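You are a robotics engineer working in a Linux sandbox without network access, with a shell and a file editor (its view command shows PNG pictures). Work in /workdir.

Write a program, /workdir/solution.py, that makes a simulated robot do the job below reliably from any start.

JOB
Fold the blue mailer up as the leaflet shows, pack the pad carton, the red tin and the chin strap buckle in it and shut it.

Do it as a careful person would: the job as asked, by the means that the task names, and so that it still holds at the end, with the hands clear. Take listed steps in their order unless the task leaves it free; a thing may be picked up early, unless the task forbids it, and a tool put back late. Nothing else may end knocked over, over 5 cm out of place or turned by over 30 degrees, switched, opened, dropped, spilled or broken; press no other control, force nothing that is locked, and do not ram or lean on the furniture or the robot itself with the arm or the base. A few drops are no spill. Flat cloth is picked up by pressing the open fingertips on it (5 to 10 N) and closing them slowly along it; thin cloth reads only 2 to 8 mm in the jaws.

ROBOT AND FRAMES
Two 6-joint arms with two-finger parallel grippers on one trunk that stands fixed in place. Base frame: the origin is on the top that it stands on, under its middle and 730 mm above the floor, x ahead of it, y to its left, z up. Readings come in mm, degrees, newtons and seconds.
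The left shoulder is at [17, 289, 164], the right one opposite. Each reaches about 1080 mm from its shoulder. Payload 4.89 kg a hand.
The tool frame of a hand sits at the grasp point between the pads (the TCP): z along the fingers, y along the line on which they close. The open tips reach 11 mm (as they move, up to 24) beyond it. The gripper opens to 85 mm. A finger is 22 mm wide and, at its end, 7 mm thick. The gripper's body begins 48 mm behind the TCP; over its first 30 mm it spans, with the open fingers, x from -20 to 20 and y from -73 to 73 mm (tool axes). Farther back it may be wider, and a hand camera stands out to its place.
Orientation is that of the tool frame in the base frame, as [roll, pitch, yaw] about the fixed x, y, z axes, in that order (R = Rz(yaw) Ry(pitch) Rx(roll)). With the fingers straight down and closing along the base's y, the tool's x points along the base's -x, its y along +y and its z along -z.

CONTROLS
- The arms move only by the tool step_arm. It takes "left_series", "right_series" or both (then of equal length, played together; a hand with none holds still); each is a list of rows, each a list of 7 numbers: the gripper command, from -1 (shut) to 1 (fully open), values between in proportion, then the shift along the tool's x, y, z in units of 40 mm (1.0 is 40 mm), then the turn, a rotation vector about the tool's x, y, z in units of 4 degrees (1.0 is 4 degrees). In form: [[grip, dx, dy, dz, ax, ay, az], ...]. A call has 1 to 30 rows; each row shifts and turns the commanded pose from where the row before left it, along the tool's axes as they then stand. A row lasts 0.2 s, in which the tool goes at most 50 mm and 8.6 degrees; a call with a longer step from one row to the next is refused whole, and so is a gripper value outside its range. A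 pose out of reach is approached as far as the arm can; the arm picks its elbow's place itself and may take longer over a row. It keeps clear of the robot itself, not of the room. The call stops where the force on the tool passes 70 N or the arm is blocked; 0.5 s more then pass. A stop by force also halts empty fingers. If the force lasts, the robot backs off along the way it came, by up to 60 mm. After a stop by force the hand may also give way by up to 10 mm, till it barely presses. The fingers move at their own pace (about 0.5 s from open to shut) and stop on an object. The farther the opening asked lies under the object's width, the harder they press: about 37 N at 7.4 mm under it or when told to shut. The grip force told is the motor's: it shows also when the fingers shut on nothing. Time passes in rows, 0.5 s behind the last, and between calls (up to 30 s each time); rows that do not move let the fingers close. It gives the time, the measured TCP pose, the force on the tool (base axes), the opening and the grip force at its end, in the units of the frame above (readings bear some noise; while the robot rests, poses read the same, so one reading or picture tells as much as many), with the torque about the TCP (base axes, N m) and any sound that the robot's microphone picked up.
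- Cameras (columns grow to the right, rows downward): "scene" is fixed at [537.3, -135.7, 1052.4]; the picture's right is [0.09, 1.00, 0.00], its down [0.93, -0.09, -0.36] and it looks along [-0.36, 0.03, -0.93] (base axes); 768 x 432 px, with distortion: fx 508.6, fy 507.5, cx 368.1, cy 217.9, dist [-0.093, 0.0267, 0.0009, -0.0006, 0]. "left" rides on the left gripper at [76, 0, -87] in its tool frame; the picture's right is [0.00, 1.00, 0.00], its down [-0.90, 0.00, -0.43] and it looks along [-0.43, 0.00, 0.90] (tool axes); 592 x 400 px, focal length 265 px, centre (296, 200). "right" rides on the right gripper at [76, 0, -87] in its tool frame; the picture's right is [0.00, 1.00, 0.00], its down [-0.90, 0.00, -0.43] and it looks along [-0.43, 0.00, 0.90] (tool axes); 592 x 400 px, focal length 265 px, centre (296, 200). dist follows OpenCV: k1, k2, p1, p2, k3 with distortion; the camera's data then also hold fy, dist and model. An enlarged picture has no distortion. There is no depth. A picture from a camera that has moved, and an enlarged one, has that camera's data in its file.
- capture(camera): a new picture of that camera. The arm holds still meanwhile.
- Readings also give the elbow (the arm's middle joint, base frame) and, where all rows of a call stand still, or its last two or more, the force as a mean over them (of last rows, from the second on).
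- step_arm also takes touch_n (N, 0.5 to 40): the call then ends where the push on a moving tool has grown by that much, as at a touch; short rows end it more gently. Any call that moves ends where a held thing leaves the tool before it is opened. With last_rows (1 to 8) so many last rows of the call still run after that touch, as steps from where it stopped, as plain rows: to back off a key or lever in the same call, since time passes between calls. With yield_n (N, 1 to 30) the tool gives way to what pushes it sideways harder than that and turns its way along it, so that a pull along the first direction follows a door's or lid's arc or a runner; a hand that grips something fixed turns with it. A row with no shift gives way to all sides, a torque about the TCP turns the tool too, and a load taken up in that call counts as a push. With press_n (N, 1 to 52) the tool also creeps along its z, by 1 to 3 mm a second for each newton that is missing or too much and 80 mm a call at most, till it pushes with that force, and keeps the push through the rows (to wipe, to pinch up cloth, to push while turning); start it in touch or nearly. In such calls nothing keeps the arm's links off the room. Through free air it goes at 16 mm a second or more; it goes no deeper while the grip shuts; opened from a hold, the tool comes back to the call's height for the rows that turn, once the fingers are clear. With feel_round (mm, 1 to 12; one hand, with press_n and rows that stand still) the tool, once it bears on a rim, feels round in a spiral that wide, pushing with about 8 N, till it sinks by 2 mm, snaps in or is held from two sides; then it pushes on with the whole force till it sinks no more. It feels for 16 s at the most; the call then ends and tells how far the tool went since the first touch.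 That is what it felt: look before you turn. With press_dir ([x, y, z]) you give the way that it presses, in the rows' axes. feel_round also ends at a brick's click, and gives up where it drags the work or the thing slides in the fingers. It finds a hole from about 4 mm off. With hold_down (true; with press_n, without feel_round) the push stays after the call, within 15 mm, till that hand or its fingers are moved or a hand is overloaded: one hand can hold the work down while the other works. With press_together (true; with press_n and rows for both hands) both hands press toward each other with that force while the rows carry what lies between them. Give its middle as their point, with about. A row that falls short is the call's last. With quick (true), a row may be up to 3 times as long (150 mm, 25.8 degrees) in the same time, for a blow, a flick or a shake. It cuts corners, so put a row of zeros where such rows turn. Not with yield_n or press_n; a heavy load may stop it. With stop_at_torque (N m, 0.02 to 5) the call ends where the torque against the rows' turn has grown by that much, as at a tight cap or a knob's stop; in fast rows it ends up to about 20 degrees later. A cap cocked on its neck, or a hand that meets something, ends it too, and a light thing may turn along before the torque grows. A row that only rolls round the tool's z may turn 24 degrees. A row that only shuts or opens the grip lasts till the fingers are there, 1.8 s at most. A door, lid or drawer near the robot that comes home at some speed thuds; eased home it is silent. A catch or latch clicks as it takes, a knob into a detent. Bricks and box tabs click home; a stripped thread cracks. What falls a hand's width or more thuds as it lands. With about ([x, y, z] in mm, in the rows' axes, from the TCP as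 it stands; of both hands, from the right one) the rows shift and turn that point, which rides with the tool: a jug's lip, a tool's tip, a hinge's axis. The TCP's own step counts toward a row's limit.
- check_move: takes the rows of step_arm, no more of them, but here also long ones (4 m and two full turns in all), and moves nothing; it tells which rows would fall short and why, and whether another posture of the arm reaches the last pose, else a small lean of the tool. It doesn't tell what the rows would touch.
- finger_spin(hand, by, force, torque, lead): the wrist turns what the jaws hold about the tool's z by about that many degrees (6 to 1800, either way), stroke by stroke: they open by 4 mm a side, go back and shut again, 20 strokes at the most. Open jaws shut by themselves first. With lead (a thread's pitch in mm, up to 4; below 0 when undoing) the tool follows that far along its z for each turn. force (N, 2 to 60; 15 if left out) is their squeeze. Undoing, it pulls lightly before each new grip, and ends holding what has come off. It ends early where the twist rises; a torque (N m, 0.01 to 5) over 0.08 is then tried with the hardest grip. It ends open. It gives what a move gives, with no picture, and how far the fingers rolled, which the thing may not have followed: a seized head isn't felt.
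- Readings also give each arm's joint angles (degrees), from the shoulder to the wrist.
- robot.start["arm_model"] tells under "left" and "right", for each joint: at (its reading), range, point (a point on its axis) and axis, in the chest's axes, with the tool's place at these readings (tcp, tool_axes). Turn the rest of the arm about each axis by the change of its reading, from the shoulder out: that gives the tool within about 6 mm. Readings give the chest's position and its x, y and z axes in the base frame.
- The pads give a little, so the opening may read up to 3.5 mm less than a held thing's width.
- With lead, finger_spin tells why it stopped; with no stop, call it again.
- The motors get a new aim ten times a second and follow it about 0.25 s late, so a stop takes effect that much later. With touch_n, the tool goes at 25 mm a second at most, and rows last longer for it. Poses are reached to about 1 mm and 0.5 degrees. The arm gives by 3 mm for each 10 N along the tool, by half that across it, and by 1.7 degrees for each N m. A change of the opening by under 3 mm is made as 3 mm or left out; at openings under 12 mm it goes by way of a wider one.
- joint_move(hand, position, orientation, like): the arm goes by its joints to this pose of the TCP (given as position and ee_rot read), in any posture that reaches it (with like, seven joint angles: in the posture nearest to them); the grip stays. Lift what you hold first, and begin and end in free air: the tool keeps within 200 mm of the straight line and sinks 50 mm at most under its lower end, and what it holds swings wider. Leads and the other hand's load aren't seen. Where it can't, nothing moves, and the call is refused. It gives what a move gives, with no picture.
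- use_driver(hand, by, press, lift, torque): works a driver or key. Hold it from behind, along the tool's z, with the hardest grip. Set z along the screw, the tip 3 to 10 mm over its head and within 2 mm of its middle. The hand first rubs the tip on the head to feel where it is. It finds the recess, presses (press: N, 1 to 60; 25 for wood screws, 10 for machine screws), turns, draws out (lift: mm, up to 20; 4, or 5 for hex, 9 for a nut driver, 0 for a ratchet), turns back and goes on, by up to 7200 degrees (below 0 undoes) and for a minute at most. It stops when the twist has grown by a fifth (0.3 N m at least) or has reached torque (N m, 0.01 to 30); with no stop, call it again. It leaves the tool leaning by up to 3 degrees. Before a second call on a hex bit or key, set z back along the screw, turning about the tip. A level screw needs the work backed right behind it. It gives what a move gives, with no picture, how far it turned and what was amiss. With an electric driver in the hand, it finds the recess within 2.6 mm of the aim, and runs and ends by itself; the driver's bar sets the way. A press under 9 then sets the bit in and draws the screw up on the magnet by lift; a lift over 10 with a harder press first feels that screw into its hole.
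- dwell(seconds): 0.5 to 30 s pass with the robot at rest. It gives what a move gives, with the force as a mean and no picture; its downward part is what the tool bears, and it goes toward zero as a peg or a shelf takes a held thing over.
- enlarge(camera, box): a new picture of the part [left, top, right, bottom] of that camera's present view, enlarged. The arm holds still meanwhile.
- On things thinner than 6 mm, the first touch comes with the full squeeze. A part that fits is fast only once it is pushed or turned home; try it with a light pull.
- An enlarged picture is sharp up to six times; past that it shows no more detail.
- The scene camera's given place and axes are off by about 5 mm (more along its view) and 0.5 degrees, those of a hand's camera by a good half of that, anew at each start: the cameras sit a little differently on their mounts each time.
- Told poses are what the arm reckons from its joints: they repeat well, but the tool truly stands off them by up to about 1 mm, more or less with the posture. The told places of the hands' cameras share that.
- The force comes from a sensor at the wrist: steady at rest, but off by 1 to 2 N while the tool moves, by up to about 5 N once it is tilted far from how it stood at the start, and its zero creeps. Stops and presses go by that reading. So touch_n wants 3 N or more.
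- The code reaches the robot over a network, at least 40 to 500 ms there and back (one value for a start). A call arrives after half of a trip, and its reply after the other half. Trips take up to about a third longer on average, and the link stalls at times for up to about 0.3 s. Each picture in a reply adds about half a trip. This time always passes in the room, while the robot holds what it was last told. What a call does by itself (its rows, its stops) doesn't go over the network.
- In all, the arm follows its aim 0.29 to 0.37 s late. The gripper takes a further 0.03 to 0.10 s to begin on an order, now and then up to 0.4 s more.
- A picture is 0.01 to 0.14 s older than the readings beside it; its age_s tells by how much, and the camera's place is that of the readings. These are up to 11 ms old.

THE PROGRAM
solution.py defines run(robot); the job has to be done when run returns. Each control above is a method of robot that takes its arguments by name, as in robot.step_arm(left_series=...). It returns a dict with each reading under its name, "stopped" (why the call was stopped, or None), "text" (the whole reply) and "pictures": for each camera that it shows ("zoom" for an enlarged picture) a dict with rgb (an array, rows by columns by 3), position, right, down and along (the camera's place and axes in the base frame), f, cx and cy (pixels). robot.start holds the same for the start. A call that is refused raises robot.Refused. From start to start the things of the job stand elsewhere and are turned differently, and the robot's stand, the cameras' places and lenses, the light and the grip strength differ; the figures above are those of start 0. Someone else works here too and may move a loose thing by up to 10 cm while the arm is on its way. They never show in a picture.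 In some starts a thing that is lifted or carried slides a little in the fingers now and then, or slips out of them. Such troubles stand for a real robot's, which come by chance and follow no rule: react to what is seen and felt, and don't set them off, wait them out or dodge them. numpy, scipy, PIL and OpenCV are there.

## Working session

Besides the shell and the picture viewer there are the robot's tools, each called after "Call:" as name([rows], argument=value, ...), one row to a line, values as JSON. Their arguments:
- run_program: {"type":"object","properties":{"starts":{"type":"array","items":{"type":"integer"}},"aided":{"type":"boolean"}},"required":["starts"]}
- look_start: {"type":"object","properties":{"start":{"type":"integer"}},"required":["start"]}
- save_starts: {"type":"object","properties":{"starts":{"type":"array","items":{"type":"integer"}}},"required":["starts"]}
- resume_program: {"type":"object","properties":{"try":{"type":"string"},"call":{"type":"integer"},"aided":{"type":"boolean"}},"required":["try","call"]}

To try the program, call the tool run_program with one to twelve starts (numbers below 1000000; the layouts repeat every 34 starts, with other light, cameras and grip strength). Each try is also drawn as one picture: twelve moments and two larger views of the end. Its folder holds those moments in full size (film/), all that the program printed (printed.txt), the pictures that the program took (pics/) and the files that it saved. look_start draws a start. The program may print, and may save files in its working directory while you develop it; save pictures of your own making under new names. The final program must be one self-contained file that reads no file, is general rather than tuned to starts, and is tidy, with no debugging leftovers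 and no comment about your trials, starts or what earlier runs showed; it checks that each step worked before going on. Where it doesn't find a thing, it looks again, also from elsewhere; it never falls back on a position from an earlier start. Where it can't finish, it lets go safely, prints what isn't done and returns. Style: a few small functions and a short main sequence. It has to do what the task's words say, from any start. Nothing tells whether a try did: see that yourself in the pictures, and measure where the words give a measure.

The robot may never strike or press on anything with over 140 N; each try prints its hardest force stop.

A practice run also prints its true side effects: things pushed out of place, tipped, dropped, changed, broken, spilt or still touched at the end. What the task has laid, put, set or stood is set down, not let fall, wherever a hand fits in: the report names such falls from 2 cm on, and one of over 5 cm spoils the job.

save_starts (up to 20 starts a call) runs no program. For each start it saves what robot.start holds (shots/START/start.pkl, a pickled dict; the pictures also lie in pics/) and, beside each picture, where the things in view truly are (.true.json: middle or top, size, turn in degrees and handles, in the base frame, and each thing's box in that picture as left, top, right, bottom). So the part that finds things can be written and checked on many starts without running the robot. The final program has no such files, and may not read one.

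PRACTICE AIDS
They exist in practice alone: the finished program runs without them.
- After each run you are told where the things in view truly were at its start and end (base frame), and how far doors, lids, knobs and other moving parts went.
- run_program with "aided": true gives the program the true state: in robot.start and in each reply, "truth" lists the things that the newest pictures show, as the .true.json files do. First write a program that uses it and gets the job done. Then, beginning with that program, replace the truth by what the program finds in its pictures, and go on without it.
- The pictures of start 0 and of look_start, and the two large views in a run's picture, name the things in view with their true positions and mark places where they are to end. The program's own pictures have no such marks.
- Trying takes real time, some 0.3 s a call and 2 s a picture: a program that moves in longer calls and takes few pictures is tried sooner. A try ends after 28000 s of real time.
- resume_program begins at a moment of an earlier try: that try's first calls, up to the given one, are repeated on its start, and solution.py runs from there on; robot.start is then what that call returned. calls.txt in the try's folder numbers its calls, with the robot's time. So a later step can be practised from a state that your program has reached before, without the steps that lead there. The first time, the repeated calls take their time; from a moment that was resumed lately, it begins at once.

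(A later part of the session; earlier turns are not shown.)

```bash
cd /workdir; cat dev/model.py; cat dev/see.py
```

```text
def blank():
    """The flat mailer's panels as name: (parent, outline); an outline's last side is its crease."""
    both = lambda half: half + [(-u, v) for u, v in half[::-1]]
    panels = {'base': (None, both([(93.3, -56.5), (93.3, 56.5)])),
              'front': ('base', both([(-90, -56.5), (-90, -119)])),
              'back': ('base', both([(90, 56.5), (90, 118.7)])),
              'lid': ('back', both([(82.4, 118.7), (82.4, 229.5)])),
              'tuck': ('lid', both([(78, 229.5), (78, 264), (75, 275), (67, 283), (56, 286)]))}
    ear = [(90, 60), (143, 60), (143, 99.5), (118, 114.5), (90, 116)]
    wing = [(82.4 + p, 118.7 + s) for p, s in ((0, 3), (15, 8), (30, 19), (42, 33), (54, 50), (54, 84.5), (0, 103.5))]
    for side in (-1, 1):
        half = {'front ear': ('front', [(u, -v) for u, v in ear[::-1]]), 'back ear': ('back', ear), 'wing': ('lid', wing),
                'outer': ('base', [(93.3, -58), (156.3, -58), (156.3, 58), (93.3, 58)]),
                'ridge': (('outer', side), [(156.3, -54), (163.2, -54), (163.2, 54), (156.3, 54)]),
                'inner': (('ridge', side), [(163.2, -54), (225, -51), (225, 51), (163.2, 54)])}
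        panels.update({(name, side): (parent, [(side * u, v) for u, v in outline[::side]]) for name, (parent, outline) in half.items()})
    return {name: (parent, A([(u, v, 1.5) for u, v in outline])) for name, (parent, outline) in panels.items()}


def slab(outline):
    """A panel as a solid: its planes' normals and offsets, and which of them are blue rather than cut."""
    ends = np.roll(outline, -1, 0)
    normals = A([unit(np.cross(side, Z)) for side in ends - outline])
    beside = ((outline + ends) / 2 + normals)[:, :2]
    joined = [any(cv2.pointPolygonTest(o[:, :2].astype('f4'), tuple(p), False) > 0 for _, o in PANELS.values()) for p in beside]
    return np.vstack([normals, Z, -Z]), A([*np.sum(normals * outline, 1), 3, 0]), A(joined + [True, True])


def rims():
    """Points along the sides of both faces of all panels, with the side's direction and the panel's number."""
    found = []
    for number, (_, outline) in enumerate(PANELS.values()):
        for a, b in zip(outline, np.roll(outline, -1, 0)):
            n = int(np.linalg.norm(b - a) / 7)
            found += [[*a + (b - a) * (i + .5) / n + face * Z, *unit(b - a), number] for i in range(n) for face in (-1.5, 1.5)]
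    found = A(found)
    return found[:, :3], found[:, 3:6], found[:, 6].astype(int)


PANELS = blank()
SLABS = [slab(outline) for _, outline in PANELS.values()]
RIM, ALONG, OWNER = rims()


def frames(centre, yaw, angles):
    """The panels' turns and shifts from the flat blank's frame to the base frame."""
    out = {None: (rot(Z, yaw), A([centre[0], centre[1], 0.]))}
    for name, (parent, outline) in PANELS.items():
        R, t = out[parent]
        turn = rot(outline[-1] - outline[0], -angles.get(name, 0))
        out[name] = R @ turn, t + R @ (outline[0] - turn @ outline[0])
    return [A([out[name][i] for name in PANELS]) for i in (0, 1)]


def outlines(centre, yaw, angles):
    return [outline @ R.T + t for (_, outline), R, t in zip(PANELS.values(), *frames(centre, yaw, angles))]


def rim_points(box, shift=0, angles=None):
    Rs, ts = frames(box.c, box.yaw, angles or box.angles)
    return np.einsum('nij,nj->ni', Rs[OWNER], RIM + shift) + ts[OWNER]


def ramp(value, zero, one):
    return np.clip((value - zero) / (one - zero), 0, 1)


class View:
    """A hand camera's picture. The mount's error, a shift (mm) and a turn (degrees), is shared by a hand's pictures."""

    def __init__(self, picture, gap, mount):
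        self.rgb = cv2.GaussianBlur(picture['rgb'].astype('f4'), (0, 0), .6)
        self.position, self.f, self.middle = A(picture['position']), picture['f'], A([picture['cx'], picture['cy']]) - .5
        self.axes, self.mount = A([picture[way] for way in ('right', 'down', 'along')]).T, mount
        row, column = np.indices(self.rgb.shape[:2])
        aside = np.abs(column - self.middle[0])
        self.clear = ((row < 218 + .42 * np.maximum(aside - 110, 0)) | (aside < gap - 18) & (row < 300)).astype('f4')
        red, green, blue = np.moveaxis(self.rgb + 4, 2, 0)
        self.cool, warm, light = (blue - red) / (blue + red), (red - green) / (red + green), red + green + blue
        wood = ((self.cool < -.04) & (self.cool > -.33) & (light > 120)).astype('f4') + 1e-3
        local = lambda image: cv2.blur(image * wood, (151, 151)) / cv2.blur(wood, (151, 151))
        tint, light, yellow = self.cool - local(self.cool), light / local(light), (green - blue) / (green + blue)
        self.blue = ramp(self.cool, .13, .21)
        self.red = ramp(warm, .05, .1) * ramp(warm - 1.5 * yellow, .04, .12)
        self.orange = ramp(tint, -.08, -.16) * ramp(warm - local(warm), .04, .1) * (1 - self.red)
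        self.white = np.maximum(self.orange, ramp(tint, .025, .06) * ramp(light, .45, .65) * (1 - self.blue))
        self.black = np.maximum(self.orange, ramp(tint, .02, .07) * ramp(light, .95, .72) * ramp(self.cool, .3, .2))

    def eye(self):
        return self.position + self.axes @ self.mount[:3]

    def turn(self):
        return self.axes @ Rotation.from_rotvec(self.mount[3:], degrees=True).as_matrix()

    def pixels(self, points):
        d = (points - self.eye()) @ self.turn()
        return self.middle + self.f * d[..., :2] / np.maximum(d[..., 2:], 1)

    def rays(self, pixels):
        return np.insert((pixels - self.middle) / self.f, 2, 1, axis=-1) @ self.turn().T

    def read(self, image, pixels):
        return cv2.remap(image.astype('f4'), pixels.astype('f4'), None, cv2.INTER_LINEAR)

    def plan(self, image, grid):
        """An image of this view laid on a grid of points, and where it is seen at all."""
        pixels = self.pixels(grid)
        return self.read(image, pixels), self.read(self.clear, pixels) > .99

    def shadow(self, points, z):
        """The places at height z that these points hide."""
        eye = self.eye()
        return eye + (points - eye) * (eye[2] - z) / np.maximum(eye[2] - points[:, 2:], 60)


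def grid(x0, x1, y0, y1, z, step):
    x, y = np.meshgrid(np.arange(x0, x1, step), np.arange(y0, y1, step))
    return np.dstack([x, y, x * 0 + z])


def match(shade, points, shapes, yaws, ring, weight=1):
    """Score, place and yaw at which the shapes cover the shade best, with none of it in a ring round them."""
    step, found = points[0, 1, 0] - points[0, 0, 0], []
    for yaw in yaws:
        polygons = [polygon[:, :2] / step for polygon in shapes(yaw)]
        size = int(max(np.abs(polygon).max() for polygon in polygons) + ring / step + 2)
        inside = np.zeros((2 * size + 1,) * 2, np.uint8)
        for polygon in polygons:
            cv2.fillConvexPoly(inside, cv2.convexHull(np.round((polygon + size) * 16).astype(np.int32)), 1, shift=4)
        around = (cv2.distanceTransform(1 - inside, cv2.DIST_L2, 3) <= ring / step) & (inside == 0)
        kernel = cv2.GaussianBlur((inside / inside.sum() - around / around.sum()).astype('f4'), (0, 0), 1.5)
        _, score, _, (i, j) = cv2.minMaxLoc(cv2.filter2D(shade.astype('f4'), -1, kernel) * weight)
        found.append((score, yaw, points[j, i, :2]))
    score, yaw, place = max(found, key=lambda entry: entry[0])
    return score, place, yaw


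def mosaic(views, shade, points):
    """The mean of the views' shades on the grid; a neutral value where none sees it."""
    plans = [view.plan(shade(view), points) for view in views]
    return (sum(plan * seen for plan, seen in plans) + .003) / (sum(seen for _, seen in plans) + .01)


def render(view, pixels, box):
    """The number of the panel that should show at each pixel, and whether it is blue there."""
    rays = view.rays(pixels)
    depth, panel, blue = (np.full(rays.shape[:-1], nothing) for nothing in (np.inf, -1, False))
    for number, ((normals, offsets, printed), R, t) in enumerate(zip(SLABS, *frames(box.c, box.yaw, box.angles))):
        slope = rays @ R @ normals.T + 1e-12
        reach = (offsets - normals @ ((view.eye() - t) @ R)) / slope
        enter = np.where(slope < 0, reach, 0)
        hit = enter.max(-1) < np.minimum(np.where(slope > 0, reach, np.inf).min(-1), depth)
        depth[hit], panel[hit], blue[hit] = enter[hit].max(-1), number, printed[enter[hit].argmax(-1)]
    return panel, blue


def visible_rim(view, box):
    """The rim points at which the blue should end in a view: their numbers, their pixels and the ways out there."""
    pixels, ahead = view.pixels(rim_points(box)), view.pixels(rim_points(box, ALONG))
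    out = (ahead - pixels)[:, ::-1] * [1, -1] / (np.linalg.norm(ahead - pixels, axis=1, keepdims=True) + 1e-9)
    panel, blue = render(view, pixels[:, None] + out[:, None] * [[-3], [-.3], [.3], [3]], box)
    flip = ~blue[:, 1]
    out[flip], blue[flip] = -out[flip], blue[flip, ::-1]
    good = blue[:, 0] & blue[:, 1] & ~blue[:, 2] & (panel[:, 1:3] == OWNER[:, None]).any(1)
    good &= (view.read(view.clear, pixels[:, None] + out[:, None] * [[-4], [4]]) > .99).all(1)
    return np.flatnonzero(good), pixels[good], out[good]


def rim_offsets(view, pixels, out, reach):
    """How far out from each pixel the nearest end of the blue lies; nan where there is none within reach."""
    if not len(pixels):
        return np.zeros(0)
    offsets = np.arange(-reach - 2, reach + 2.1, .5)
    line = pixels[:, None] + out[:, None] * offsets[:, None]
    blue = view.read(view.blue, line) > .5
    drop = np.maximum(-np.gradient(view.read(view.rgb[..., 2] - view.rgb[..., 0], line), axis=1), 0) ** 2
    ends = blue[:, :-4] & blue[:, 2:-2] & blue[:, 3:-1] & ~blue[:, 4:]
    nearest = np.where(ends, np.abs(offsets[4:]), 99).argmin(1)
    drop *= np.abs(offsets - offsets[4:][nearest, None]) < 2.1
    return np.where(ends.any(1), drop @ offsets / (drop.sum(1) + 1e-6), np.nan)


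def fit(box, views, mounts=(), reaches=(12, 8, 5, 3, 2)):
    """Fits the box's place, its loose creases (those not at 0 or 90) and the mounts given to the edges seen.
    Gives the numbers of the rim points that should show and whether they do."""
    names = [name for name in box.angles if box.angles[name] % 90]
    x = start = np.hstack([box.c[:2], box.yaw, [box.angles[name] for name in names], *mounts])
    sure = np.hstack([[.03] * 3, [.15] * len(names), [.3, .3, .3, 2, 2, 2] * len(mounts)])
    def misses(x):
        box.place(x[:2], x[2])
        box.angles.update(zip(names, x[3:]))
        for mount, values in zip(mounts, x[3 + len(names):].reshape(-1, 6)):
            mount[:] = values
        points = rim_points(box)
        return np.hstack([np.sum((view.pixels(points[numbers]) - pixels) * out, 1) - offset
                          for view, (numbers, pixels, out), offset in zip(views, marks, offsets)])
    def costs(x):
        miss = np.nan_to_num(misses(x)) * 3 / reach
        return np.hstack([np.sign(miss) * np.sqrt(np.log1p(miss ** 2)), (x - start) * sure])
    for reach in reaches:
        marks = [visible_rim(view, box) for view in views]
        offsets = [rim_offsets(view, pixels, out, reach) for view, (_, pixels, out) in zip(views, marks)]
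        x = least_squares(costs, x, max_nfev=12).x
        agrees = np.abs(misses(x)) < 1.5
    return np.hstack([numbers for numbers, _, _ in marks]), agrees


def picture(arms, hand):
    return View(arms.robot.capture(camera=hand)['pictures'][hand], arms.opening(hand), arms.mount[hand])


def survey(arms, again=0):
    """Pictures of the whole table from both hands, each from several sides; from other places each time again."""
    arms.move({hand: [above(arms.here(hand), 380), (A([430, SIGN[hand] * 250 - 40, 380]), DOWN, 85)] for hand in HANDS})
    views = []
    for hand, sign in SIGN.items():
        for x, y, z, heading, tilt in ((290, 190, 300, -90, 15), (310, 60, 180, 180, 0), (260, 60, 250, 90, 0), (400, 220, 330, 15, 20)):
            pose = grip((x + 12 * again, sign * (y - 15 * again) - 40, max(z, 280) if again else z, sign * (heading - 10 * again), tilt), 85)
            arms.go(hand, pose, pose)
            views.append(picture(arms, hand))
    return views


def cover_blue(box, view):
    """Moves the box to where its silhouette roughly covers the blue in a view."""
    gain = cv2.resize((view.blue - .5) * view.clear, None, fx=.25, fy=.25, interpolation=cv2.INTER_AREA)
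    def loss(x):
        covered = np.zeros(gain.shape, np.uint8)
        for outline in outlines(x[:2], x[2], box.angles):
            cv2.fillConvexPoly(covered, np.int32(view.pixels(outline) * 4), 1, shift=4)
        return -gain[covered > 0].sum()
    x = A([*box.c[:2], box.yaw])
    for size in (1, .4):
        x = minimize(loss, x, method='Nelder-Mead', options={'initial_simplex': x + size * np.eye(4, 3) * [50, 50, 20], 'xatol': .5, 'fatol': 9}).x
    box.place(x[:2], x[2])


def refit(box, view):
    """Fits the box to one view, from afar if need be; gives how far it has moved, or None if it does not show."""
    centre, yaw, angles = box.c, box.yaw, box.angles
    for afar in (False, True):
        if afar:
            cover_blue(box, view)
        box.angles = dict(angles)
        box.numbers, box.agrees = fit(box, [view])
        box.seen, box.angles = box.angles, angles
        if box.agrees.sum() > max(.4 * len(box.agrees), 25):
            return np.linalg.norm(box.c - centre) + 2 * abs(box.yaw - yaw)
        box.place(centre, yaw)


def view_box(arms, box, hand, v, z, tilt=0):
    """A picture of the box from above. The other hand stands off unless it is holding the box."""
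    if other(hand) not in arms.pressed:
        stand_off(arms, other(hand))
    rise(arms, hand)
    pose = box.at([box.side(hand) * 60, v, z], lean(Y, tilt, -Y), 85)
    arms.go(hand, pose, pose)
    return picture(arms, hand)


def look(arms, box, hand):
    """Fits the box anew and gives the picture. Fails if the box is being held in a wrong place."""
    for v, up in ((25, 0), (25, 0), (0, 60), (45, 40), (25, 0)):
        view = view_box(arms, box, hand, v, HIGH + up)
        moved = refit(box, view)
        lookinfo(arms,box,hand,moved)
        if moved is not None and moved < 20:
            return view
        if moved is not None and other(hand) in arms.pressed:
            break
    raise Failed('the mailer is not where it should be')


def stands(box, name):
    """Whether the last fit found a crease at its angle, and the edges of the panels that it carries."""
    turned = rim_points(box, angles={**box.angles, name: box.angles[name] + 30})
    agrees = box.agrees[np.linalg.norm(turned - rim_points(box), axis=1)[box.numbers] > 10]
    return abs(box.seen[name] - box.angles[name]) < 15 and (len(agrees) < 6 or agrees.mean() > .55)


def folded(arms, box, hand, angles):
    """Whether a picture shows the creases at these angles; if so, the box takes them over."""
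    stand_off(arms, hand)
    stand_off(arms, other(hand))
    before = box.angles
    for pose in ((110, 200, 35), (90, 220, 25)) if angles.get('lid') == 90 else ((25, HIGH), (45, HIGH + 30)):
        view = view_box(arms, box, hand, *pose)
        box.angles = {**before, **angles}
        moved = refit(box, view)
        lookinfo(arms,box,hand,moved,angles,before)
        if moved is not None and all(stands(box, name) for name in angles):
            return True
        box.angles = before
    look(arms, box, hand)
    return False


def find_blank(box, views):
    points = grid(-250, 560, -550, 500, 3, 5)
    score, place, yaw = match(mosaic(views, lambda view: view.blue, points), points,
                              lambda yaw: outlines((0, 0), yaw, {}), range(0, 360, 3), 20)
    box.place(place, yaw)
    return score


def find_edge(views):
    """The x of the table's far edge."""
    points = grid(280, 500, -400, 400, 0, 2)
    cool = mosaic(views, lambda view: np.minimum(view.cool, .08), points)
    return points[0, np.median(cool[:, 6:] - cool[:, :-6], 0).argmax() + 3, 0]
```

```bash
cd /workdir; cat dev/items.py
```

```text
LIFT = A([0, 0, 24, 0, 0])


class Item:
    """A thing to pack: its size, that of its plain body, its colour as a whole and one that it shows somewhere."""

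    def __init__(self, name, length, width, body=None, colour=None, mark=None, slot=None):
        self.name, self.length, self.width, self.body, self.colour, self.mark = name, length, width, body, colour, mark
        self.slot, self.round, self.c, self.yaw = slot, length == width, None, 0

    def hand(self):
        return HANDS[int(self.c[1] < -60)]

    def outline(self, centre, yaw, size=None):
        corners = [(cos(a), sin(a), 0) for a in range(0, 360, 20)] if self.round else [(1, 1, 0), (-1, 1, 0), (-1, -1, 0), (1, -1, 0)]
        return A(corners) * (size or (self.length, self.width, 0)) / 2 @ rot(Z, yaw).T + [*centre[:2], 0]


def locate(view, item, area, edge):
    """Score, place and yaw of an item's best match within an area (x from, to, y from, to)."""
    def find(area, z, step, shape, yaws, ring):
        points = grid(area[0] - 72, area[1] + 72, area[2] - 72, area[3] + 72, z, step)
        (shade, seen), (marks, _) = (view.plan(getattr(view, colour), points) for colour in (item.colour, item.mark))
        weight = ramp(cv2.blur(marks * seen, (60 // step,) * 2), 0, .008) * np.pad(seen[72 // step:-72 // step, 72 // step:-72 // step], 72 // step)
        floor = seen & (points[..., 0] > edge)
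        shade[floor] += (.5 - shade[floor]) * shade[floor].sum() / (floor.sum() + 1)
        return match(np.where(seen, shade, .5), points, lambda yaw: [shape(yaw)], [0] if item.round else yaws, ring, weight)
    def silhouette(yaw):
        foot = item.outline((x, y), yaw, item.body)
        return np.vstack([foot, view.shadow(foot + item.body[2] * Z, 0)]) - [x, y, 0]
    _, (x, y), yaw = find(area, 8, 4, lambda yaw: item.outline((0, 0), yaw), range(0, 180, 15), 14)
    return find((x - 16, x + 16, y - 16, y + 16), 0, 1, silhouette, yaw + np.arange(-20, 21, 1.5), 6)


def grip(pose, gap=0):
    """The waypoint for a pose: x, y, height of the item's foot, the camera's heading, the hand's lean that way."""
    x, y, z, heading, tilt = pose
    way = rot(Z, heading) @ X
    return A([x, y, z + 4.5 + 11 * sin(abs(tilt))]), lean(way, tilt, way), gap


def swing(hand, *poses):
    """The poses on a way that curves round the arm's own foot."""
    x0, y0, _ = SHOULDER[hand]
    def polar(x, y, z, heading, tilt):
        angle = np.degrees(np.arctan2(y - y0, x - x0))
        return angle, np.hypot(x - x0, y - y0), z, wrap(heading - angle, -150 * SIGN[hand]), tilt
    steps = [polar(*poses[0])]
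    for pose in poses[1:]:
        n = 2 + int(np.max(np.abs(np.subtract(polar(*pose), steps[-1])) / [8, 40, 40, 14, 14]))
        steps += list(np.linspace(steps[-1], polar(*pose), n)[1:])
    return [A([x0 + r * cos(a), y0 + r * sin(a), z, a + turn, tilt]) for a, r, z, turn, tilt in steps]


def balls(*rods):
    """Centres and radii of balls strung along rods (end, end, radius)."""
    return np.vstack([np.column_stack([np.linspace(a, b, 9), [radius] * 9]) for a, b, radius in rods])


def apart(a, b):
    return (cdist(a[:, :3], b[:, :3]) - a[:, 3:] - b[:, 3]).min()


def slack(hand, pose, box):
    """How far (mm) the arm in this pose keeps from itself, its joints' ends, the pole, the wall, the vice and the mailer."""
    (tip, R, _), edge = grip(pose), box.edge
    sign, shoulder, wrist = SIGN[hand], SHOULDER[hand], tip - 260 * R[:, 2]
    ahead = rot(Z, bearing(hand, tip, R)) @ X
    across = np.cross(ahead, Z) * sign
    link = unit(np.cross(across, R[:, 2])) * sign
    out, up = (wrist - 100 * link - shoulder) @ np.column_stack([ahead, Z])
    bend = np.degrees(np.arccos(np.clip((out ** 2 + up ** 2 - 425 ** 2 - 392 ** 2) / (2 * 425 * 392), -1, 1)))
    rise = np.degrees(np.arctan2(out, up) - np.arctan2(392 * sin(bend), 425 + 392 * cos(bend)))
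    elbow = shoulder + 425 * (ahead * sin(rise) + Z * cos(rise))
    roll = np.degrees(np.arctan2(R[:, 1] @ link, -R[:, 0] @ link))
    on = lambda x, y, z: tip + R @ A([x, y, z])
    near = balls((shoulder - 150 * Z, shoulder, 95), (shoulder, shoulder + 150 * across, 84),
                 (shoulder + 138 * across, elbow + 138 * across, 86))
    far = balls((wrist - 100 * link - 162 * across, wrist - 100 * link - 70 * across, 42), (wrist - 20 * link, wrist + 40 * link, 42),
                (wrist, on(0, 0, -123), 40), (on(0, -50, -86), on(0, 50, -86), 28), (on(0, -25, -12), on(0, 25, -12), 21),
                (on(40, 0, -138), on(78, 0, -110), 21), (on(-48, 0, -148), on(-48, 0, -128), 20))
    room = balls((0 * Z, 70 * Z, 60), (0 * Z, 400 * Z, 25), ([edge - 55, 378, 216], [edge + 115, 378, 216], 10),
                 ([edge - 20, 460, 230], [edge + 80, 460, 230], 50), ([-100, -170, 100], [-100, 170, 100], 10))
    behind = min(elbow[0], (elbow + 150 * across)[0]) - 85 - (edge - 700)
    jaws = balls((on(0, -45, -45), on(0, 45, -45), 22), (on(-25, 0, -5), on(25, 0, -5), 26))
    return min(apart(near, far[18:]), apart(far, room), apart(np.vstack([far[27:], jaws]), box.standing), behind, 6 * (159 - bend), 5 * (bend - 15), 3 * (170 - abs(roll)))


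def gate(hand, edge):
    """The pose beside the folding place by which a hand leaves for its side of the table and returns."""
    return A([edge - 150, 85, 120, 198, 15] if hand == 'left' else [edge - 75, -215, 120, 198, 15])


def porch(hand, edge):
    """Where a hand comes down to the gate's height with its elbow clear of the wall."""
    return gate(hand, edge) + A([60, -60, 0, 0, 0]) * (hand == 'right')


def backed(pose, mm):
    tip, R, _ = grip(pose)
    return pose - [*(R[:, 2] * mm), 0, 0]


def holds(item):
    """Poses and widths by which to take an item, the best first. Only the first kind fits into the box."""
    turns = range(0, 360, 20) if item.round else (0, 180, 90, 270)
    found = [(A([*item.c, 0, item.yaw + turn, tilt]), item.length if turn % 180 else item.width)
             for tilt in (15, 25, 35, -35, -45) for turn in turns]
    return sorted(found, key=lambda hold: abs(hold[0][4]) + 40 * (hold[1] > item.width))


def finger_room(pose, width, others):
    """How far the open fingers keep from other items."""
    tip, R, _ = grip(pose)
    fingers = [tip + side * R[:, 1] * (width / 2 + 12) + along * rot(Z, pose[3]) @ X for side in (-1, 1) for along in (-11, 0, 20)]
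    gaps = [-cv2.pointPolygonTest(o.outline(o.c, o.yaw)[:, :2].astype('f4'), tuple(f[:2]), True) for o in others for f in fingers]
    return 2 * min(gaps, default=99)


def free_floor(shapes):
    """Gives a function that tells how far an outline keeps from these outlines, seen from above."""
    cell = lambda points: np.clip(np.round(points[:, :2] / 4 + [75, 190]).astype(np.int32), 0, [249, 379])
    free = np.ones((380, 250), np.uint8)
    for shape in shapes:
        cv2.fillPoly(free, [cell(shape)], 0)
    far = np.minimum(cv2.distanceTransform(free, cv2.DIST_L2, 5).T, 99) * 4
    return lambda outline: far[tuple(cell(np.vstack([outline, (outline + np.roll(outline, 1, 0)) / 2])).T)].min()


def best(options, rating, enough):
    """The first option that is rated well enough, or else the best one; with its rating."""
    rated = [(-99, 1, None)]
    for option in options:
        rated.append((rating(option), -len(rated), option))
        if rated[-1][0] >= enough:
            break
    return max(rated)[::2]


def way_slack(hand, box, *poses):
    return min(slack(hand, pose, box) for pose in swing(hand, *poses))


def access(hand, box, pose):
    """The slack in a pose and on the way from it to the gate."""
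    there = slack(hand, pose, box)
    return there if there < -20 else way_slack(hand, box, pose, backed(pose, 90), gate(hand, box.edge))


def choose_rest(item, pose, width, others, far, box, packing):
    """Where to set a held item down: out of the way, or else where it can be gripped anew for packing."""
    hand, near = item.hand(), free_floor([o.outline(o.c, o.yaw) for o in others])
    turns = range(0, 360, 60) if item.round else (0, 180) if width == item.width else (90, 270)
    def rating(to):
        outline = item.outline(to, item.yaw + to[3] - pose[3])
        if far(outline) < 16 or near(outline) < 36 or outline[:, 0].max() > box.edge - 15 or slack(hand, to, box) < 7:
            return -99
        if packing and all(access(hand, box, A([*to[:3], to[3] + turn, 15])) < 12 for turn in turns):
            return -99
        return min(way_slack(hand, box, pose + LIFT, to + LIFT), access(hand, box, to))
    options = [A([x, y * SIGN[hand], 0, pose[3] + turn, pose[4]])
               for x in np.arange(box.edge - 55, 5, -20) for y in range(140, 461, 20) for turn in range(-150, 181, 30)]
    aim = gate(hand, box.edge) if packing else pose
    options.sort(key=lambda to: np.hypot(*(to - aim)[:2]) + abs(to[3] - pose[3]) / 2)
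    return best(options, rating, min(7, slack(hand, pose + LIFT, box) - 2))


def choose_hold(item, others, far, box, packing):
    """A hold that the arm can reach, and the place of rest that it leads to: none if it leads straight into the box."""
    points = rim_points(box)[::5]
    box.standing = np.vstack([np.insert(points[points[:, 2] > 20], 3, 2, axis=1), [0, 0, 0, 0]])
    rating = lambda hold: min(finger_room(*hold, others), access(item.hand(), box, hold[0]))
    ranked = sorted([(min(rating(hold), 7), hold) for hold in holds(item)], key=lambda rated: -rated[0])
    for room, (pose, width) in ranked:
        if packing and room > 3 and pose[4] == 15 and width == item.width:
            return pose, width, None
    for room, (pose, width) in ranked[:8]:
        way, to = choose_rest(item, pose, width, others, far, box, packing)
        if way > min(room, 5) - 4 and room > -25:
            return pose, width, to
    raise Failed(f'the {item.name} is out of reach')


def follow(arms, hand, gap, *poses, **options):
    return arms.go(hand, *[grip(pose, gap) for pose in swing(hand, *poses)], **options)


def find_item(box, item, views, area):
    score, place, yaw = max((locate(view, item, area, box.edge) for view in views), key=lambda found: found[0])
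    log('  find',item.name,round(score,2),place,yaw)
    if score > .38:
        item.c, item.yaw = place, yaw
    return score > .38


def spot(arms, box, hand, item, centre, reach):
    return find_item(box, item, [picture(arms, hand)], np.repeat(centre[:2], 2) + reach * A([-1, 1, -1, 1]))


def search(arms, box, item, views=()):
    """Finds an item anywhere on the table, in the pictures given or in new ones from other places."""
    for attempt in range(3):
        if find_item(box, item, views or survey(arms, attempt + 1), (-30, box.edge, -530, 530)):
            return
        views = ()
    raise Failed(f'the {item.name} is nowhere to be seen')


def holding(arms, hand, width):
    return -12 < arms.opening(hand) - width < 4


def take(arms, box, item, hand, pose, width):
    """Looks at an item again from close by and grips it; gives the pose, or None if the plan has to be made anew."""
    gap, was = min(width + 24, 85), (item.c, item.yaw)
    stand_off(arms, other(hand))
    travel(arms, hand, grip(porch(hand, box.edge), gap), HIGH)
    follow(arms, hand, gap, porch(hand, box.edge), gate(hand, box.edge), backed(pose, 90), backed(pose, 90))
    if not spot(arms, box, hand, item, item.c, 120):
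        item.c = None
        return None
    shift, turn = item.c - was[0], 0 if item.round else wrap(2 * (item.yaw - was[1])) / 2
    if np.hypot(*shift) > 12 or abs(turn) > 12:
        return None
    pose = pose + [*shift, 0, turn, 0]
    arms.go(hand, grip(backed(pose, 70), gap), grip(backed(pose, 32), gap), mm=20)
    if not arms.go(hand, grip(pose, gap), mm=5, touch_n=6):
        arms.go(hand, *[grip(pose, width - 16)] * 3)
        show(arms,box,f"gripped {arms.now[hand+'_finger_force']}",hand[0])
        if holding(arms, hand, width):
            arms.laden.add(hand)
            return pose
    arms.go(hand, *[arms.here(hand, gap=gap)] * 2, grip(backed(pose, 90), gap), mm=20)


def set_down(arms, hand, width, play, *poses):
    """Carries the held item along the poses and lowers it at the last till it touches; tells whether it got there."""
    to = poses[-1]
    follow(arms, hand, width - 16, *poses[:-1], to + LIFT, mm=30)
    arrived = holding(arms, hand, width)
    if arrived:
        arms.go(hand, grip(to + LIFT / 2, width - 16), mm=15)
        arms.go(hand, grip(to - LIFT / 6, width - 16), mm=2, touch_n=5)
        log('   set',arms.tip(hand),arms.opening(hand))
        arms.go(hand, *[arms.here(hand, Z * .5, min(width + play, 85))] * 3)
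    arms.laden.discard(hand)
    arms.go(hand, *[grip(backed(to, mm), arms.gap[hand]) for mm in (30, 90, 90)], mm=20)
    return arrived


def push_aside(arms, box, hand, item):
    """Pushes an item towards a side wall, to make room for the next. The lean keeps the wrist off the lid."""
    u, v, end = item.slot
    side, behind = np.sign(end - u), item.width / 2 + 7.5
    at = lambda u, aside: box.at([u, v, 11], lean(aside * side * X - Y, 15 * np.hypot(1, aside), -Y))
    start = at(u - side * (behind + 7), .6)
    arms.go(hand, *[drawn_back(start, mm) for mm in (90, 90, 25)], mm=20)
    if not arms.go(hand, start, mm=5, touch_n=6):
        show(arms,box,'push from',hand[0])
        arms.go(hand, at(end - side * behind, .1), start, mm=8)
    arms.go(hand, drawn_back(start, 90), mm=20)


def put_in(arms, box, item, hand, pose):
    """Sets an item down where the hand fits into the box, then pushes it to its place."""
    inside = lambda u, v, z: A([*(box.c + box.R @ [u, v, 0])[:2], z, box.yaw - 90, 15])
    u, v, end = item.slot
    if set_down(arms, hand, item.width, 8, pose, backed(pose, 90), gate(hand, box.edge), inside(u, v - 22, 95), inside(u, v, 3)) and end != u:
        push_aside(arms, box, hand, item)


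def handle(arms, box, item, others, far, packing):
    """One go at moving an item: out of the way, or into the box. Tells whether it was seen afterwards."""
    hand = item.hand()
    pose, width, to = choose_hold(item, others, far, box, packing)
    log('hold',item.name,pose,width,to)
    held = take(arms, box, item, hand, pose, width)
    if held is not None and to is None:
        put_in(arms, box, item, hand, held)
        return find_item(box, item, [look(arms, box, hand)], np.repeat(box.c[:2], 2) + [-110, 110, -110, 110])
    seen = item.c is not None
    if held is not None:
        set_down(arms, hand, width, 20, held, held + LIFT, to)
        seen, pose = spot(arms, box, hand, item, to, 120), to
    follow(arms, hand, arms.gap[hand], backed(pose, 90), gate(hand, box.edge), porch(hand, box.edge))
    return seen


def move_item(arms, box, item, others, far, packing):
    """Handles an item and finds it again, whatever happens."""
    try:
        seen = handle(arms, box, item, others, far, packing)
    except Failed as error:
        print(f'Interrupted: {error}')
        recover(arms)
        seen = False
    if not seen:
        look(arms, box, 'right')
        search(arms, box, item)


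def clear_way(arms, box, items):
    """Moves the items out of the area that the blank sweeps on its way to the folding place."""
    start, end = box.c[:2], A([box.edge - 80, -60])
    far = free_floor([shape for t in np.linspace(0, 1, 6) for shape in outlines(start + t * (end - start), box.yaw, {})] +
                     [shape for yaw in np.arange(box.yaw, -73, -5) for shape in outlines(end, yaw, {'front': 85})])
    for _ in range(12):
        in_way = [item for item in items if far(item.outline(item.c, item.yaw)) < 10]
        if not in_way:
            return
        move_item(arms, box, in_way[0], [item for item in items if item is not in_way[0]], far, False)
    raise Failed('the way for the mailer is not clear')


def pack(arms, box, item, others):
    for _ in range(8):
        settle(arms, box)
        move_item(arms, box, item, others, free_floor([Item('box', 330, 260).outline(box.c, box.yaw)]), True)
        log('   in box at',(item.c - box.c[:2]) @ box.R[:2, :2],wrap(item.yaw-box.yaw))
        if (np.abs((item.c - box.c[:2]) @ box.R[:2, :2]) < [75, 45]).all():
            return
    raise Failed(f'the {item.name} is not in the box')
```

```bash
cd /workdir; cat dev/fold.py; cat dev/lid.py; cat dev/main.py
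```

```text
class Box:
    """The mailer's frame: x along the front wall, y towards the lid."""

    def __init__(self):
        self.angles = {}
        self.place((0, 0), 0)

    def place(self, centre, yaw):
        self.c, self.yaw, self.R = A([centre[0], centre[1], 0.]), yaw, rot(Z, yaw)

    def at(self, tip, R, gap=0):
        return self.c + self.R @ A(tip, float), self.R @ R, gap

    def hand(self, side):
        return HANDS[int(side * self.R[1, 0] < 0)]

    def side(self, hand):
        return 1 if hand == self.hand(1) else -1


def wall(end, angle):
    """Foot, direction upwards and inner normal of the front (-1) or back (1) wall."""
    return A([0, end * 56.5, 1.5]), end * Y * cos(angle) + Z * sin(angle), Z * cos(angle) - end * Y * sin(angle)


def against(point, push, R):
    """The place of shut fingertips that push on a point of a panel."""
    return point - push * (np.abs(push @ R[:, :2]) @ [11, 7.5]), R


def above(point, height):
    return A([point[0][0], point[0][1], height]), *point[1:]


def drawn_back(point, mm):
    return point[0] - point[1][:, 2] * mm, *point[1:]


def leave(arms, hand, *shifts):
    """Takes a pressing hand off its work, into free air."""
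    arms.go(hand, *[arms.here(hand, shift) for shift in shifts], mm=20)
    arms.sync(hand)
    arms.pressed.discard(hand)


def let_go(arms, hand, gap=25):
    arms.sync(hand)
    for holders in (arms.pressed, arms.gripping, arms.laden):
        holders.discard(hand)
    arms.go(hand, *[arms.here(hand, gap=gap)] * 3, drawn_back(arms.here(hand, gap=gap), 60), mm=20)


def release(arms, hand):
    if hand in arms.gripping:
        let_go(arms, hand)
    if hand in arms.pressed:
        leave(arms, hand, 30 * Z)


def rise(arms, hand):
    """Goes straight up, clear of the lid, and puts the hand upright."""
    release(arms, hand)
    tip, R, gap = above(arms.here(hand), HIGH)
    if arms.here(hand)[0][2] < HIGH - 5:
        arms.go(hand, (tip, join(split(hand, tip, R) * Z), gap))


def stand_off(arms, hand):
    place = A([460, 300, HIGH] if hand == 'left' else [430, -320, HIGH])
    if np.linalg.norm(arms.here(hand)[0] - place) > 5:
        rise(arms, hand)
        arms.go(hand, (place, DOWN, 0))


def recover(arms):
    """After a mishap: sets down what a hand carries, lets go and draws both hands back."""
    for hand in HANDS:
        for _ in range(3):
            try:
                arms.sync(hand)
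                if hand in arms.laden and arms.opening(hand) > 25:
                    arms.go(hand, above(arms.here(hand), 3), mm=5, touch_n=5)
                if arms.here(hand)[0][2] < HIGH - 5:
                    let_go(arms, hand, min(arms.opening(hand) + 15, 85))
                rise(arms, hand)
                break
            except Failed as error:
                print(f'Drawing the {hand} hand back: {error}')


def travel(arms, hand, goal, height):
    """Up, across and down to 15 mm short of the goal, the rest slowly."""
    release(arms, hand)
    here = arms.here(hand)
    arms.go(hand, above(here, max(height, here[0][2])), above(goal, max(height, goal[0][2])), above(goal, goal[0][2] + 15))
    arms.sync(hand)
    arms.go(hand, goal, mm=6)


def hold(arms, hand, point, newtons, height=100):
    """Keeps the box down with shut fingertips on a point."""
    travel(arms, hand, point, max(height, arms.here(hand)[0][2]))
    arms.press(hand, -Z, newtons, *[arms.here(hand)] * 5, hold_down=True)


def front_grip(box, side, slant):
    """The place and axes of a grip on the front wall, slanting to one side."""
    foot, up, _ = wall(-1, np.clip(box.angles['front'], 86, 89))
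    return foot + side * 28 * X + (34 if slant else 30) * up, tool(-up - side * X * slant, side * X)


def take_front(arms, box, side, slant=.45):
    hand, point = box.hand(side), box.at(*front_grip(box, side, slant), 38)
    travel(arms, hand, drawn_back(point, 50), max(100, arms.here(hand)[0][2]))
    arms.go(hand, point, mm=20)
    arms.gripping.add(hand)
    arms.go(hand, *[box.at(*front_grip(box, side, slant))] * 3)
    show(arms,box,'gripped',hand[0])
    if not 1.2 < arms.opening(hand) < 6:
        raise Failed('the front wall is not in the fingers')


def turn_box(arms, box, hand, ahead, yaw, slant=.45):
    """Takes the box by its front wall, slides it to the folding place and turns it there."""
    side, way = box.side(hand), []
    take_front(arms, box, side, slant)
    for angle in np.linspace(box.yaw, yaw, 2 + int(abs(yaw - box.yaw) / 15)):
        box.place((box.edge - ahead, -60), angle)
        way.append(box.at(*front_grip(box, side, slant)))
    arms.go(hand, *way, mm=22, deg=5.5)


def settle(arms, box):
    """Brings the box to the folding place unless it stands there."""
    for _ in range(4):
        if np.linalg.norm(box.c[:2] - [box.edge - 80, -60]) < 15 and abs(box.yaw + 72) < 6:
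            return
        stand_off(arms, 'left')
        turn_box(arms, box, 'right', 80, -72, 0)
        look(arms, box, 'right')
    raise Failed('the mailer is not at the folding place')


def pry(arms, box, hand, u):
    """Lifts the flat front wall by a fingertip pushed against its cut edge."""
    travel(arms, hand, box.at([u, -138, 3.5], tool(-Z, Y)), 100)
    arms.go(hand, arms.here(hand, -7 * Z), mm=.7, touch_n=4)
    arms.go(hand, arms.here(hand, .4 * Z), arms.here(hand, box.R @ [0, 4, .4]), mm=4)
    arms.press(hand, box.R @ Y, 14, *[arms.here(hand)] * 7)
    up = lambda angle: box.R @ wall(-1, angle)[1]
    for a in range(0, 75, 15):
        arms.press(hand, -up(a + 5), 14, *[arms.here(hand, 62.5 * (up(b) - up(a))) for b in range(a + 3, a + 16, 3)])
    show(arms,box,'pry',hand[0])
    leave(arms, hand, box.R @ [0, -20, 8], box.R @ [0, -55, -5])


def sweep(box, hinge, flat, up, reach, R):
    """The fingertips' waypoint on a panel's outer face, by its angle and a distance from it."""
    def at(angle, off=0):
        out, push = flat * cos(angle) + up * sin(angle), up * cos(angle) - flat * sin(angle)
        return box.at(*against(hinge + reach * out - (1.5 + off) * push, push, R(angle)))
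    return at


def overfold(arms, hand, at, first, top, last):
    """Folds a panel well past its place, so that it springs back to it."""
    arms.go(hand, *[at(a) for a in np.linspace(first, top, int((top - first) / 8))], mm=15)
    arms.wait(5)
    arms.go(hand, *[at(a) for a in np.linspace(top, last, int((top - last) / 10))], mm=15)


def raise_front(arms, box, side):
    hand = box.hand(side)
    stand_off(arms, hand)
    hold(arms, other(hand), box.at([-side * 35, 15, 8], lean(.4 * Y - side * X, 18, -side * X)), 48)
    look(arms, box, hand)
    pry(arms, box, hand, side * 27)
    hold(arms, other(hand), box.at([-side * 65, 38, 8], lean(.3 * Y - side * X, 15, -side * X)), 35, 30)
    R = tool(-wall(-1, 55)[1], Y)
    arms.go(hand, box.at([side * 40, -135, 20], R))
    overfold(arms, hand, sweep(box, A([side * 40, -56.5, 1.5]), -Y, Z, 48, lambda angle: R), 40, 155, 65)
    arms.go(hand, box.at([side * 40, -115, 60], R))


def raise_back(arms, box, side):
    """Reaches under the lid where it overhangs the table and swings the back wall up."""
    settle(arms, box)
    hand = box.hand(side)
    def at(angle, u, off=0):
        foot, up, inward = wall(1, angle)
        R = tool(-wall(1, min(angle - 47, 50))[1] - .55 * X, X)
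        return box.at(*against(foot + u * X + np.interp(angle, [0, 50], [62, 45]) * up - (1.5 + off) * inward, inward, R))
    arms.go(hand, box.at([220, 120, 130], tool(-Z, X)))
    hold(arms, other(hand), box.at([-50, -22, 8], lean(-X, 15, -X)), 35)
    arms.go(hand, box.at([260, 170, -20], tool(-wall(1, -10)[1] - .55 * X, X)), at(0, 200, 45), at(0, 40, 45), at(0, 40, 15))
    arms.go(hand, *[at(a, 40 - a / 2.5) for a in range(0, 91, 15)], mm=10)
    arms.wait(2)
    arms.go(hand, *[at(a, 5) for a in (70, 50, 30)], at(30, -40), mm=12)
    hold(arms, other(hand), box.at([-190, 0, 8], lean(1.5 * Y - X, 20, -X)), 45)
    overfold(arms, hand, lambda a: at(a, -40), 45, 160, 65)
    arms.go(hand, at(65, -40, 40), at(90, 220, 70))


def fold_ears(arms, box, side):
    settle(arms, box)
    hand = box.hand(side)
    stand_off(arms, hand)
    hold(arms, other(hand), box.at([-side * 45, -8, 8], lean(-side * X, 15, -side * X)), 46)
    look(arms, box, hand)
    for end, room in ((-1, 26), (1, 14)):
        foot, up, inward = wall(end, 85)
        def R(angle):
            out = side * X if end < 0 else rot(-side * Z, np.clip(angle, 0, 90)) @ X * side
            return tool(-Z - side * X * .18 - out * (0 if end < 0 else np.interp(angle, [15, 80], [.45, .2])), out)
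        at = sweep(box, foot + side * 90 * X + 36 * up, side * X, inward, 38, R)
        travel(arms, hand, drawn_back(at(-15, room), 60), 100)
        arms.go(hand, at(-15, room))
        overfold(arms, hand, at, -15, 152, 70)
        arms.go(hand, drawn_back(at(70), 60))


def tilt_side(arms, box, side):
    """Takes the front wall and tips the box over, so that the table creases an outer side wall. Keeps hold of it."""
    hand, hinge, (point, R) = box.hand(-side), A([side * 93.3, 0, 1.5]), front_grip(box, -side, .45)
    def at(angle):
        turn = rot(Y, side * angle)
        return box.at(hinge + turn @ (point - hinge) + [-side * angle, 0, min(angle / 3, 3)], turn @ R)
    take_front(arms, box, -side)
    arms.go(hand, *[at(a) for a in np.linspace(5, 62, 12)], mm=15, deg=5)
    arms.wait(3)
    arms.go(hand, *[at(a) for a in (55, 45, 35, 25, 15, 9, 5, 2, 0)], mm=15, deg=5)
    arms.press(hand, -Z, 15, *[arms.here(hand)] * 5, hold_down=True)


def nudge_back(arms, box, side):
    """Pushes the back wall upright by a wing, so that the side wall passes its ear."""
    hand = box.hand(side)
    at = sweep(box, A([side * 128, 56.5, 1.5]), Y, Z, 128, lambda angle: tool(-Z, side * X))
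    travel(arms, hand, at(90, 69), 230)
    arms.go(hand, at(87), at(87), mm=12)
    arms.go(hand, at(90, 30), above(at(90, 30), 230))


def raise_side(arms, box, side):
    """Stands the side flap up and creases it along the top of the wall."""
    hand = box.hand(side)
    def at(u, z, tilt=14):
        R = lean(side * X, tilt, -side * X)
        return box.at(A([side * u, 0, z]) - R[:, 0] * 11, R)
    travel(arms, hand, at(228, 35, 8), 130)
    arms.go(hand, *[at(*p) for p in ((203, 45), (182, 77), (155, 98), (123, 111), (96, 112), (97, 82), (78, 79), (62, 75), (55, 69))], mm=12)
    arms.go(hand, at(100, 100, 8), at(180, 100, 0))


def roll_side(arms, box, side):
    """Rolls the inner wall over the ears with one finger while the other backs the outer wall."""
    hand = box.hand(side)
    def at(u, z, tilt=0, gap=45):
        R = lean(side * X, tilt, -Y)
        return box.at(A([side * u, 0, z]) - R[:, 1] * np.sign(R[0, 1]) * side * gap / 2, R, gap)
    arms.go(hand, at(230, 80))
    arms.go(hand, at(192, 72, 12), at(150, 58, 22), at(125, 55, 22), at(97, 55, 22), mm=12)
    arms.go(hand, at(96, 52), at(96, 28), mm=4, deg=3)
    arms.go(hand, *[at(95.5, 28, 0, gap) for gap in (35, 35, 25, 25, 17, 17, 10, 10)])
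    arms.go(hand, arms.here(hand, gap=0))
    arms.press(hand, -Z, 42, *[arms.here(hand)] * 8); show(arms,box,'rolled',hand[0])
    let_go(arms, hand)


def press_ridge(arms, box, side, v, newtons):
    hand, at = box.hand(side), lambda z: box.at([side * 89, v, z], tool(-Z, -Y))
    arms.go(hand, at(90), at(90))
    arms.go(hand, at(72), mm=6)
    arms.press(hand, -Z, newtons, *[arms.here(hand)] * 10); show(arms,box,'ridge',hand[0])
    leave(arms, hand, 30 * Z)


def fold_side(arms, box, side):
    """Rolls a side wall in and presses on it till both of its tabs have clicked."""
    settle(arms, box)
    hand, clicks = box.hand(side), arms.clicks
    stand_off(arms, hand)
    tilt_side(arms, box, side)
    box.angles = {**box.angles, ('outer', side): 29}
    look(arms, box, hand)
    if side < 0:
        nudge_back(arms, box, side)
        look(arms, box, hand)
    raise_side(arms, box, side)
    roll_side(arms, box, side)
    for v, newtons in ((0, 18), (-22, 28), (15, 28)):
        press_ridge(arms, box, side, v, newtons)
        if arms.clicks >= clicks + 2:
            break


def lid_point(lid, tuck=0, reach=0, off=0):
    """A point of the tuck, by the lid's angle from upright, the tuck's own and the way along and off it."""
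    way = lambda angle: Z * cos(angle) - Y * sin(angle)
    return A([0, 58.3, 63.8]) + 110.8 * way(lid) + reach * way(lid + tuck) + off * way(lid + tuck - 90)


def present(arms, box, side):
    """One hand turns a side of the box to the other hand and holds the box there."""
    hand = box.hand(side)
    stand_off(arms, hand)
    turn_box(arms, box, other(hand), 90, -58 if side > 0 else -128)
    arms.press(other(hand), -Z, 8, *[arms.here(other(hand))] * 5, hold_down=True)
    look(arms, box, hand)


def fold_tuck(arms, box, side):
    """Takes the tuck by its end and turns it over."""
    hand = box.hand(side)
    def at(angle, gap=0):
        return box.at(lid_point(-2, angle, 21) + side * 52 * X, rot(X, angle - 2) @ tool(-side * X * cos(18) - Z * sin(18), Z), gap)
    present(arms, box, side)
    travel(arms, hand, drawn_back(at(0, 30), 70), 240)
    arms.go(hand, at(0, 30), mm=20)
    arms.go(hand, at(0), at(0)); show(arms,box,'tuck gripped',hand[0])
    arms.go(hand, *[at(a) for a in range(10, 121, 10)], deg=5); show(arms,box,'tuck top',hand[0])
    arms.wait(3)
    arms.go(hand, *[at(a) for a in range(110, 69, -10)], deg=5)
    arms.go(hand, *[at(70, 25)] * 3, drawn_back(at(70, 25), 110), mm=20)


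def fold_wing(arms, box, side):
    """Sweeps a wing round with one finger and squeezes it against the lid, which the other backs."""
    hand, R = box.hand(side), tool(-side * X * cos(30) - Z * sin(30), Z)
    def at(out, ahead, gap=50):
        """The waypoint by the leading finger's pad, measured from the wing's crease."""
        return box.at(A([side * (82.4 + out), 60.5 - ahead + gap / 2, 120]) - 11 * R[:, 0], R, gap)
    arc = lambda a: at(40 * cos(a) + 1.5 * sin(a), 40 * sin(a) - 7.5 * (a < 90) - 1.5 * cos(a))
    present(arms, box, side)
    travel(arms, hand, at(36, -22), HIGH)
    arms.go(hand, *[arc(a) for a in (0, 15, 30, 45, 60, 70, 85, 95, 110, 125)], at(-42, 33, 38), mm=6); show(arms,box,'wing',hand[0])
    arms.go(hand, *[at(-42, 19, 20.5)] * 3)
    arms.wait(4); show(arms,box,'wing top',hand[0])
    arms.go(hand, at(-42, 33, 38), at(-42, 33, 38), arc(125), arc(110), at(15, 40), above(at(20, 40), 200), mm=12)


def shut_lid(arms, box, side):
    """One finger pushes the lid down while the other leads the tuck in behind the front wall."""
    hand, R = box.hand(side), tool(-Z, side * X)
    def at(lid, tuck, behind, clear=0):
        rear, front = lid_point(lid, 0, -behind, 1.5), lid_point(lid, tuck, 28, 1.5)
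        return box.at((rear + front) / 2 + side * 15 * X, tool(np.cross(X, front - rear), side * X), np.linalg.norm(front - rear) + clear)
    top = lambda lid: box.at(lid_point(lid, 0, -20, 1.5) + side * 15 * X - 25 * Y, R, 50)
    stand_off(arms, hand)
    turn_box(arms, box, other(hand), 90, -76)
    look(arms, box, other(hand))
    hold(arms, other(hand), box.at([-side * 98, -15, 70], lean(-side * X, 18, -side * X)), 35); show(arms,box,'ridge held')
    look(arms, box, hand)
    travel(arms, hand, drawn_back(at(-2, 67, 12, 14), 25), 240)
    arms.go(hand, drawn_back(at(-2, 67, 12, 14), 3), mm=6); show(arms,box,'over',hand[0])
    for p in ((5, 70, 12), (15, 72, 14), (30, 80, 18), (42, 92, 22), (52, 106, 26), (58, 114, 28), (64, 112, 26), (69, 107, 23), (73, 101, 20)):
        arms.go(hand, at(*p), mm=6, deg=4); show(arms,box,f'shut {p}',hand[0])
    arms.go(hand, top(73), top(80), top(87), mm=5, deg=4); show(arms,box,'down',hand[0])
    arms.go(hand, above(top(87), 110))
    arms.go(hand, *[box.at([side * 15, -42, z], R) for z in (110, 110, 76)], mm=10)
    for newtons in (6, 12):
        arms.press(hand, -Z, newtons, *[arms.here(hand)] * 10); show(arms,box,'pressed',hand[0])
    leave(arms, hand, 15 * Z, 70 * Z)


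EARS, ROLL = ('front ear', 'back ear'), ('outer', 'ridge', 'inner')


def find_things(arms, box, items):
    for again in range(3):
        views = survey(arms, again)
        find_blank(box, views)
        _, agrees = fit(box, views, list(arms.mount.values()))
        log('survey',agrees.mean(),len(agrees),box.c,box.yaw,*arms.mount.values())
        if agrees.sum() > max(.45 * len(agrees), 100):
            box.place(box.c, wrap(box.yaw, 90))
            box.edge = find_edge(views)
            return [search(arms, box, item, views) for item in items]
        for mount in arms.mount.values():
            mount[:] = 0
    raise Failed('the mailer is nowhere to be seen')


def fold(arms, box, action, side, angles):
    """Makes a fold, again if need be, till pictures show the creases at these angles."""
    for _ in range(3):
        try:
            action(arms, box, side)
        except Failed as error:
            print(f'Interrupted: {error}')
            recover(arms)
        if folded(arms, box, box.hand(side), angles):
            return
    raise Failed('the fold does not show')


def parts(names, side, angle):
    return {(name, side): angle for name in names}


def pair(name, angle):
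    return {(name, side): angle for side in (-1, 1)}


def run(robot):
    robot=Spy(robot)
    arms, box = Arms(robot), Box()
    items = [Item('pad carton', 80, 48, (80, 48, 17), 'white', 'orange', (22, 0, 51)),
             Item('red tin', 44, 44, (44, 44, 17), 'red', 'red', (-25, 25, -53)),
             Item('chin strap buckle', 67, 37, (62, 30, 13), 'black', 'orange', (-9, -8, -9))]
    steps = [('finding the things', find_things, items),
             ('clearing the way', clear_way, items),
             ('raising the front wall', fold, raise_front, -1, {'front': 84, **pair('front ear', -9)}),
             ('raising the back wall', fold, raise_back, 1, {'back': 84, **pair('back ear', -10)}),
             *[('turning ears in', fold, fold_ears, side, {'front': 77, 'back': 77, **parts(EARS, side, 84)}) for side in (1, -1)],
             ('rolling a side wall in', fold, fold_side, -1, {'front': 88, 'back': 88, **parts(EARS + ROLL, -1, 90)}),
             ('rolling a side wall in', fold, fold_side, 1, {'front': 90, 'back': 90, 'lid': -1, **parts(EARS + ROLL, 1, 90)}),
             *[(f'packing the {item.name}', pack, item, items[i + 1:]) for i, item in enumerate(items)],
             ('folding a wing', fold, fold_wing, -1, {('wing', -1): 91}),
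             ('folding the tuck', fold, fold_tuck, 1, {'tuck': 67}),
             ('folding a wing', fold, fold_wing, 1, {('wing', 1): 91}),
             ('shutting the lid', fold, shut_lid, 1, {'front': 90, 'lid': 90, 'tuck': 90, **pair('wing', 90)})]
    for i, (name, step, *arguments) in enumerate(steps):
        try:
            log('==',name)
            step(arms, box, *arguments)
        except (Failed, robot.Refused) as error:
            recover(arms)
            print(f'Stopped: {error}. Not done:', ', '.join(name for name, *_ in steps[i:]))
            return
    for hand in HANDS:
        stand_off(arms, hand)
    print('The mailer is folded, packed and shut.')
    log('real',time.time()-robot.t0,arms.now['t'])
```

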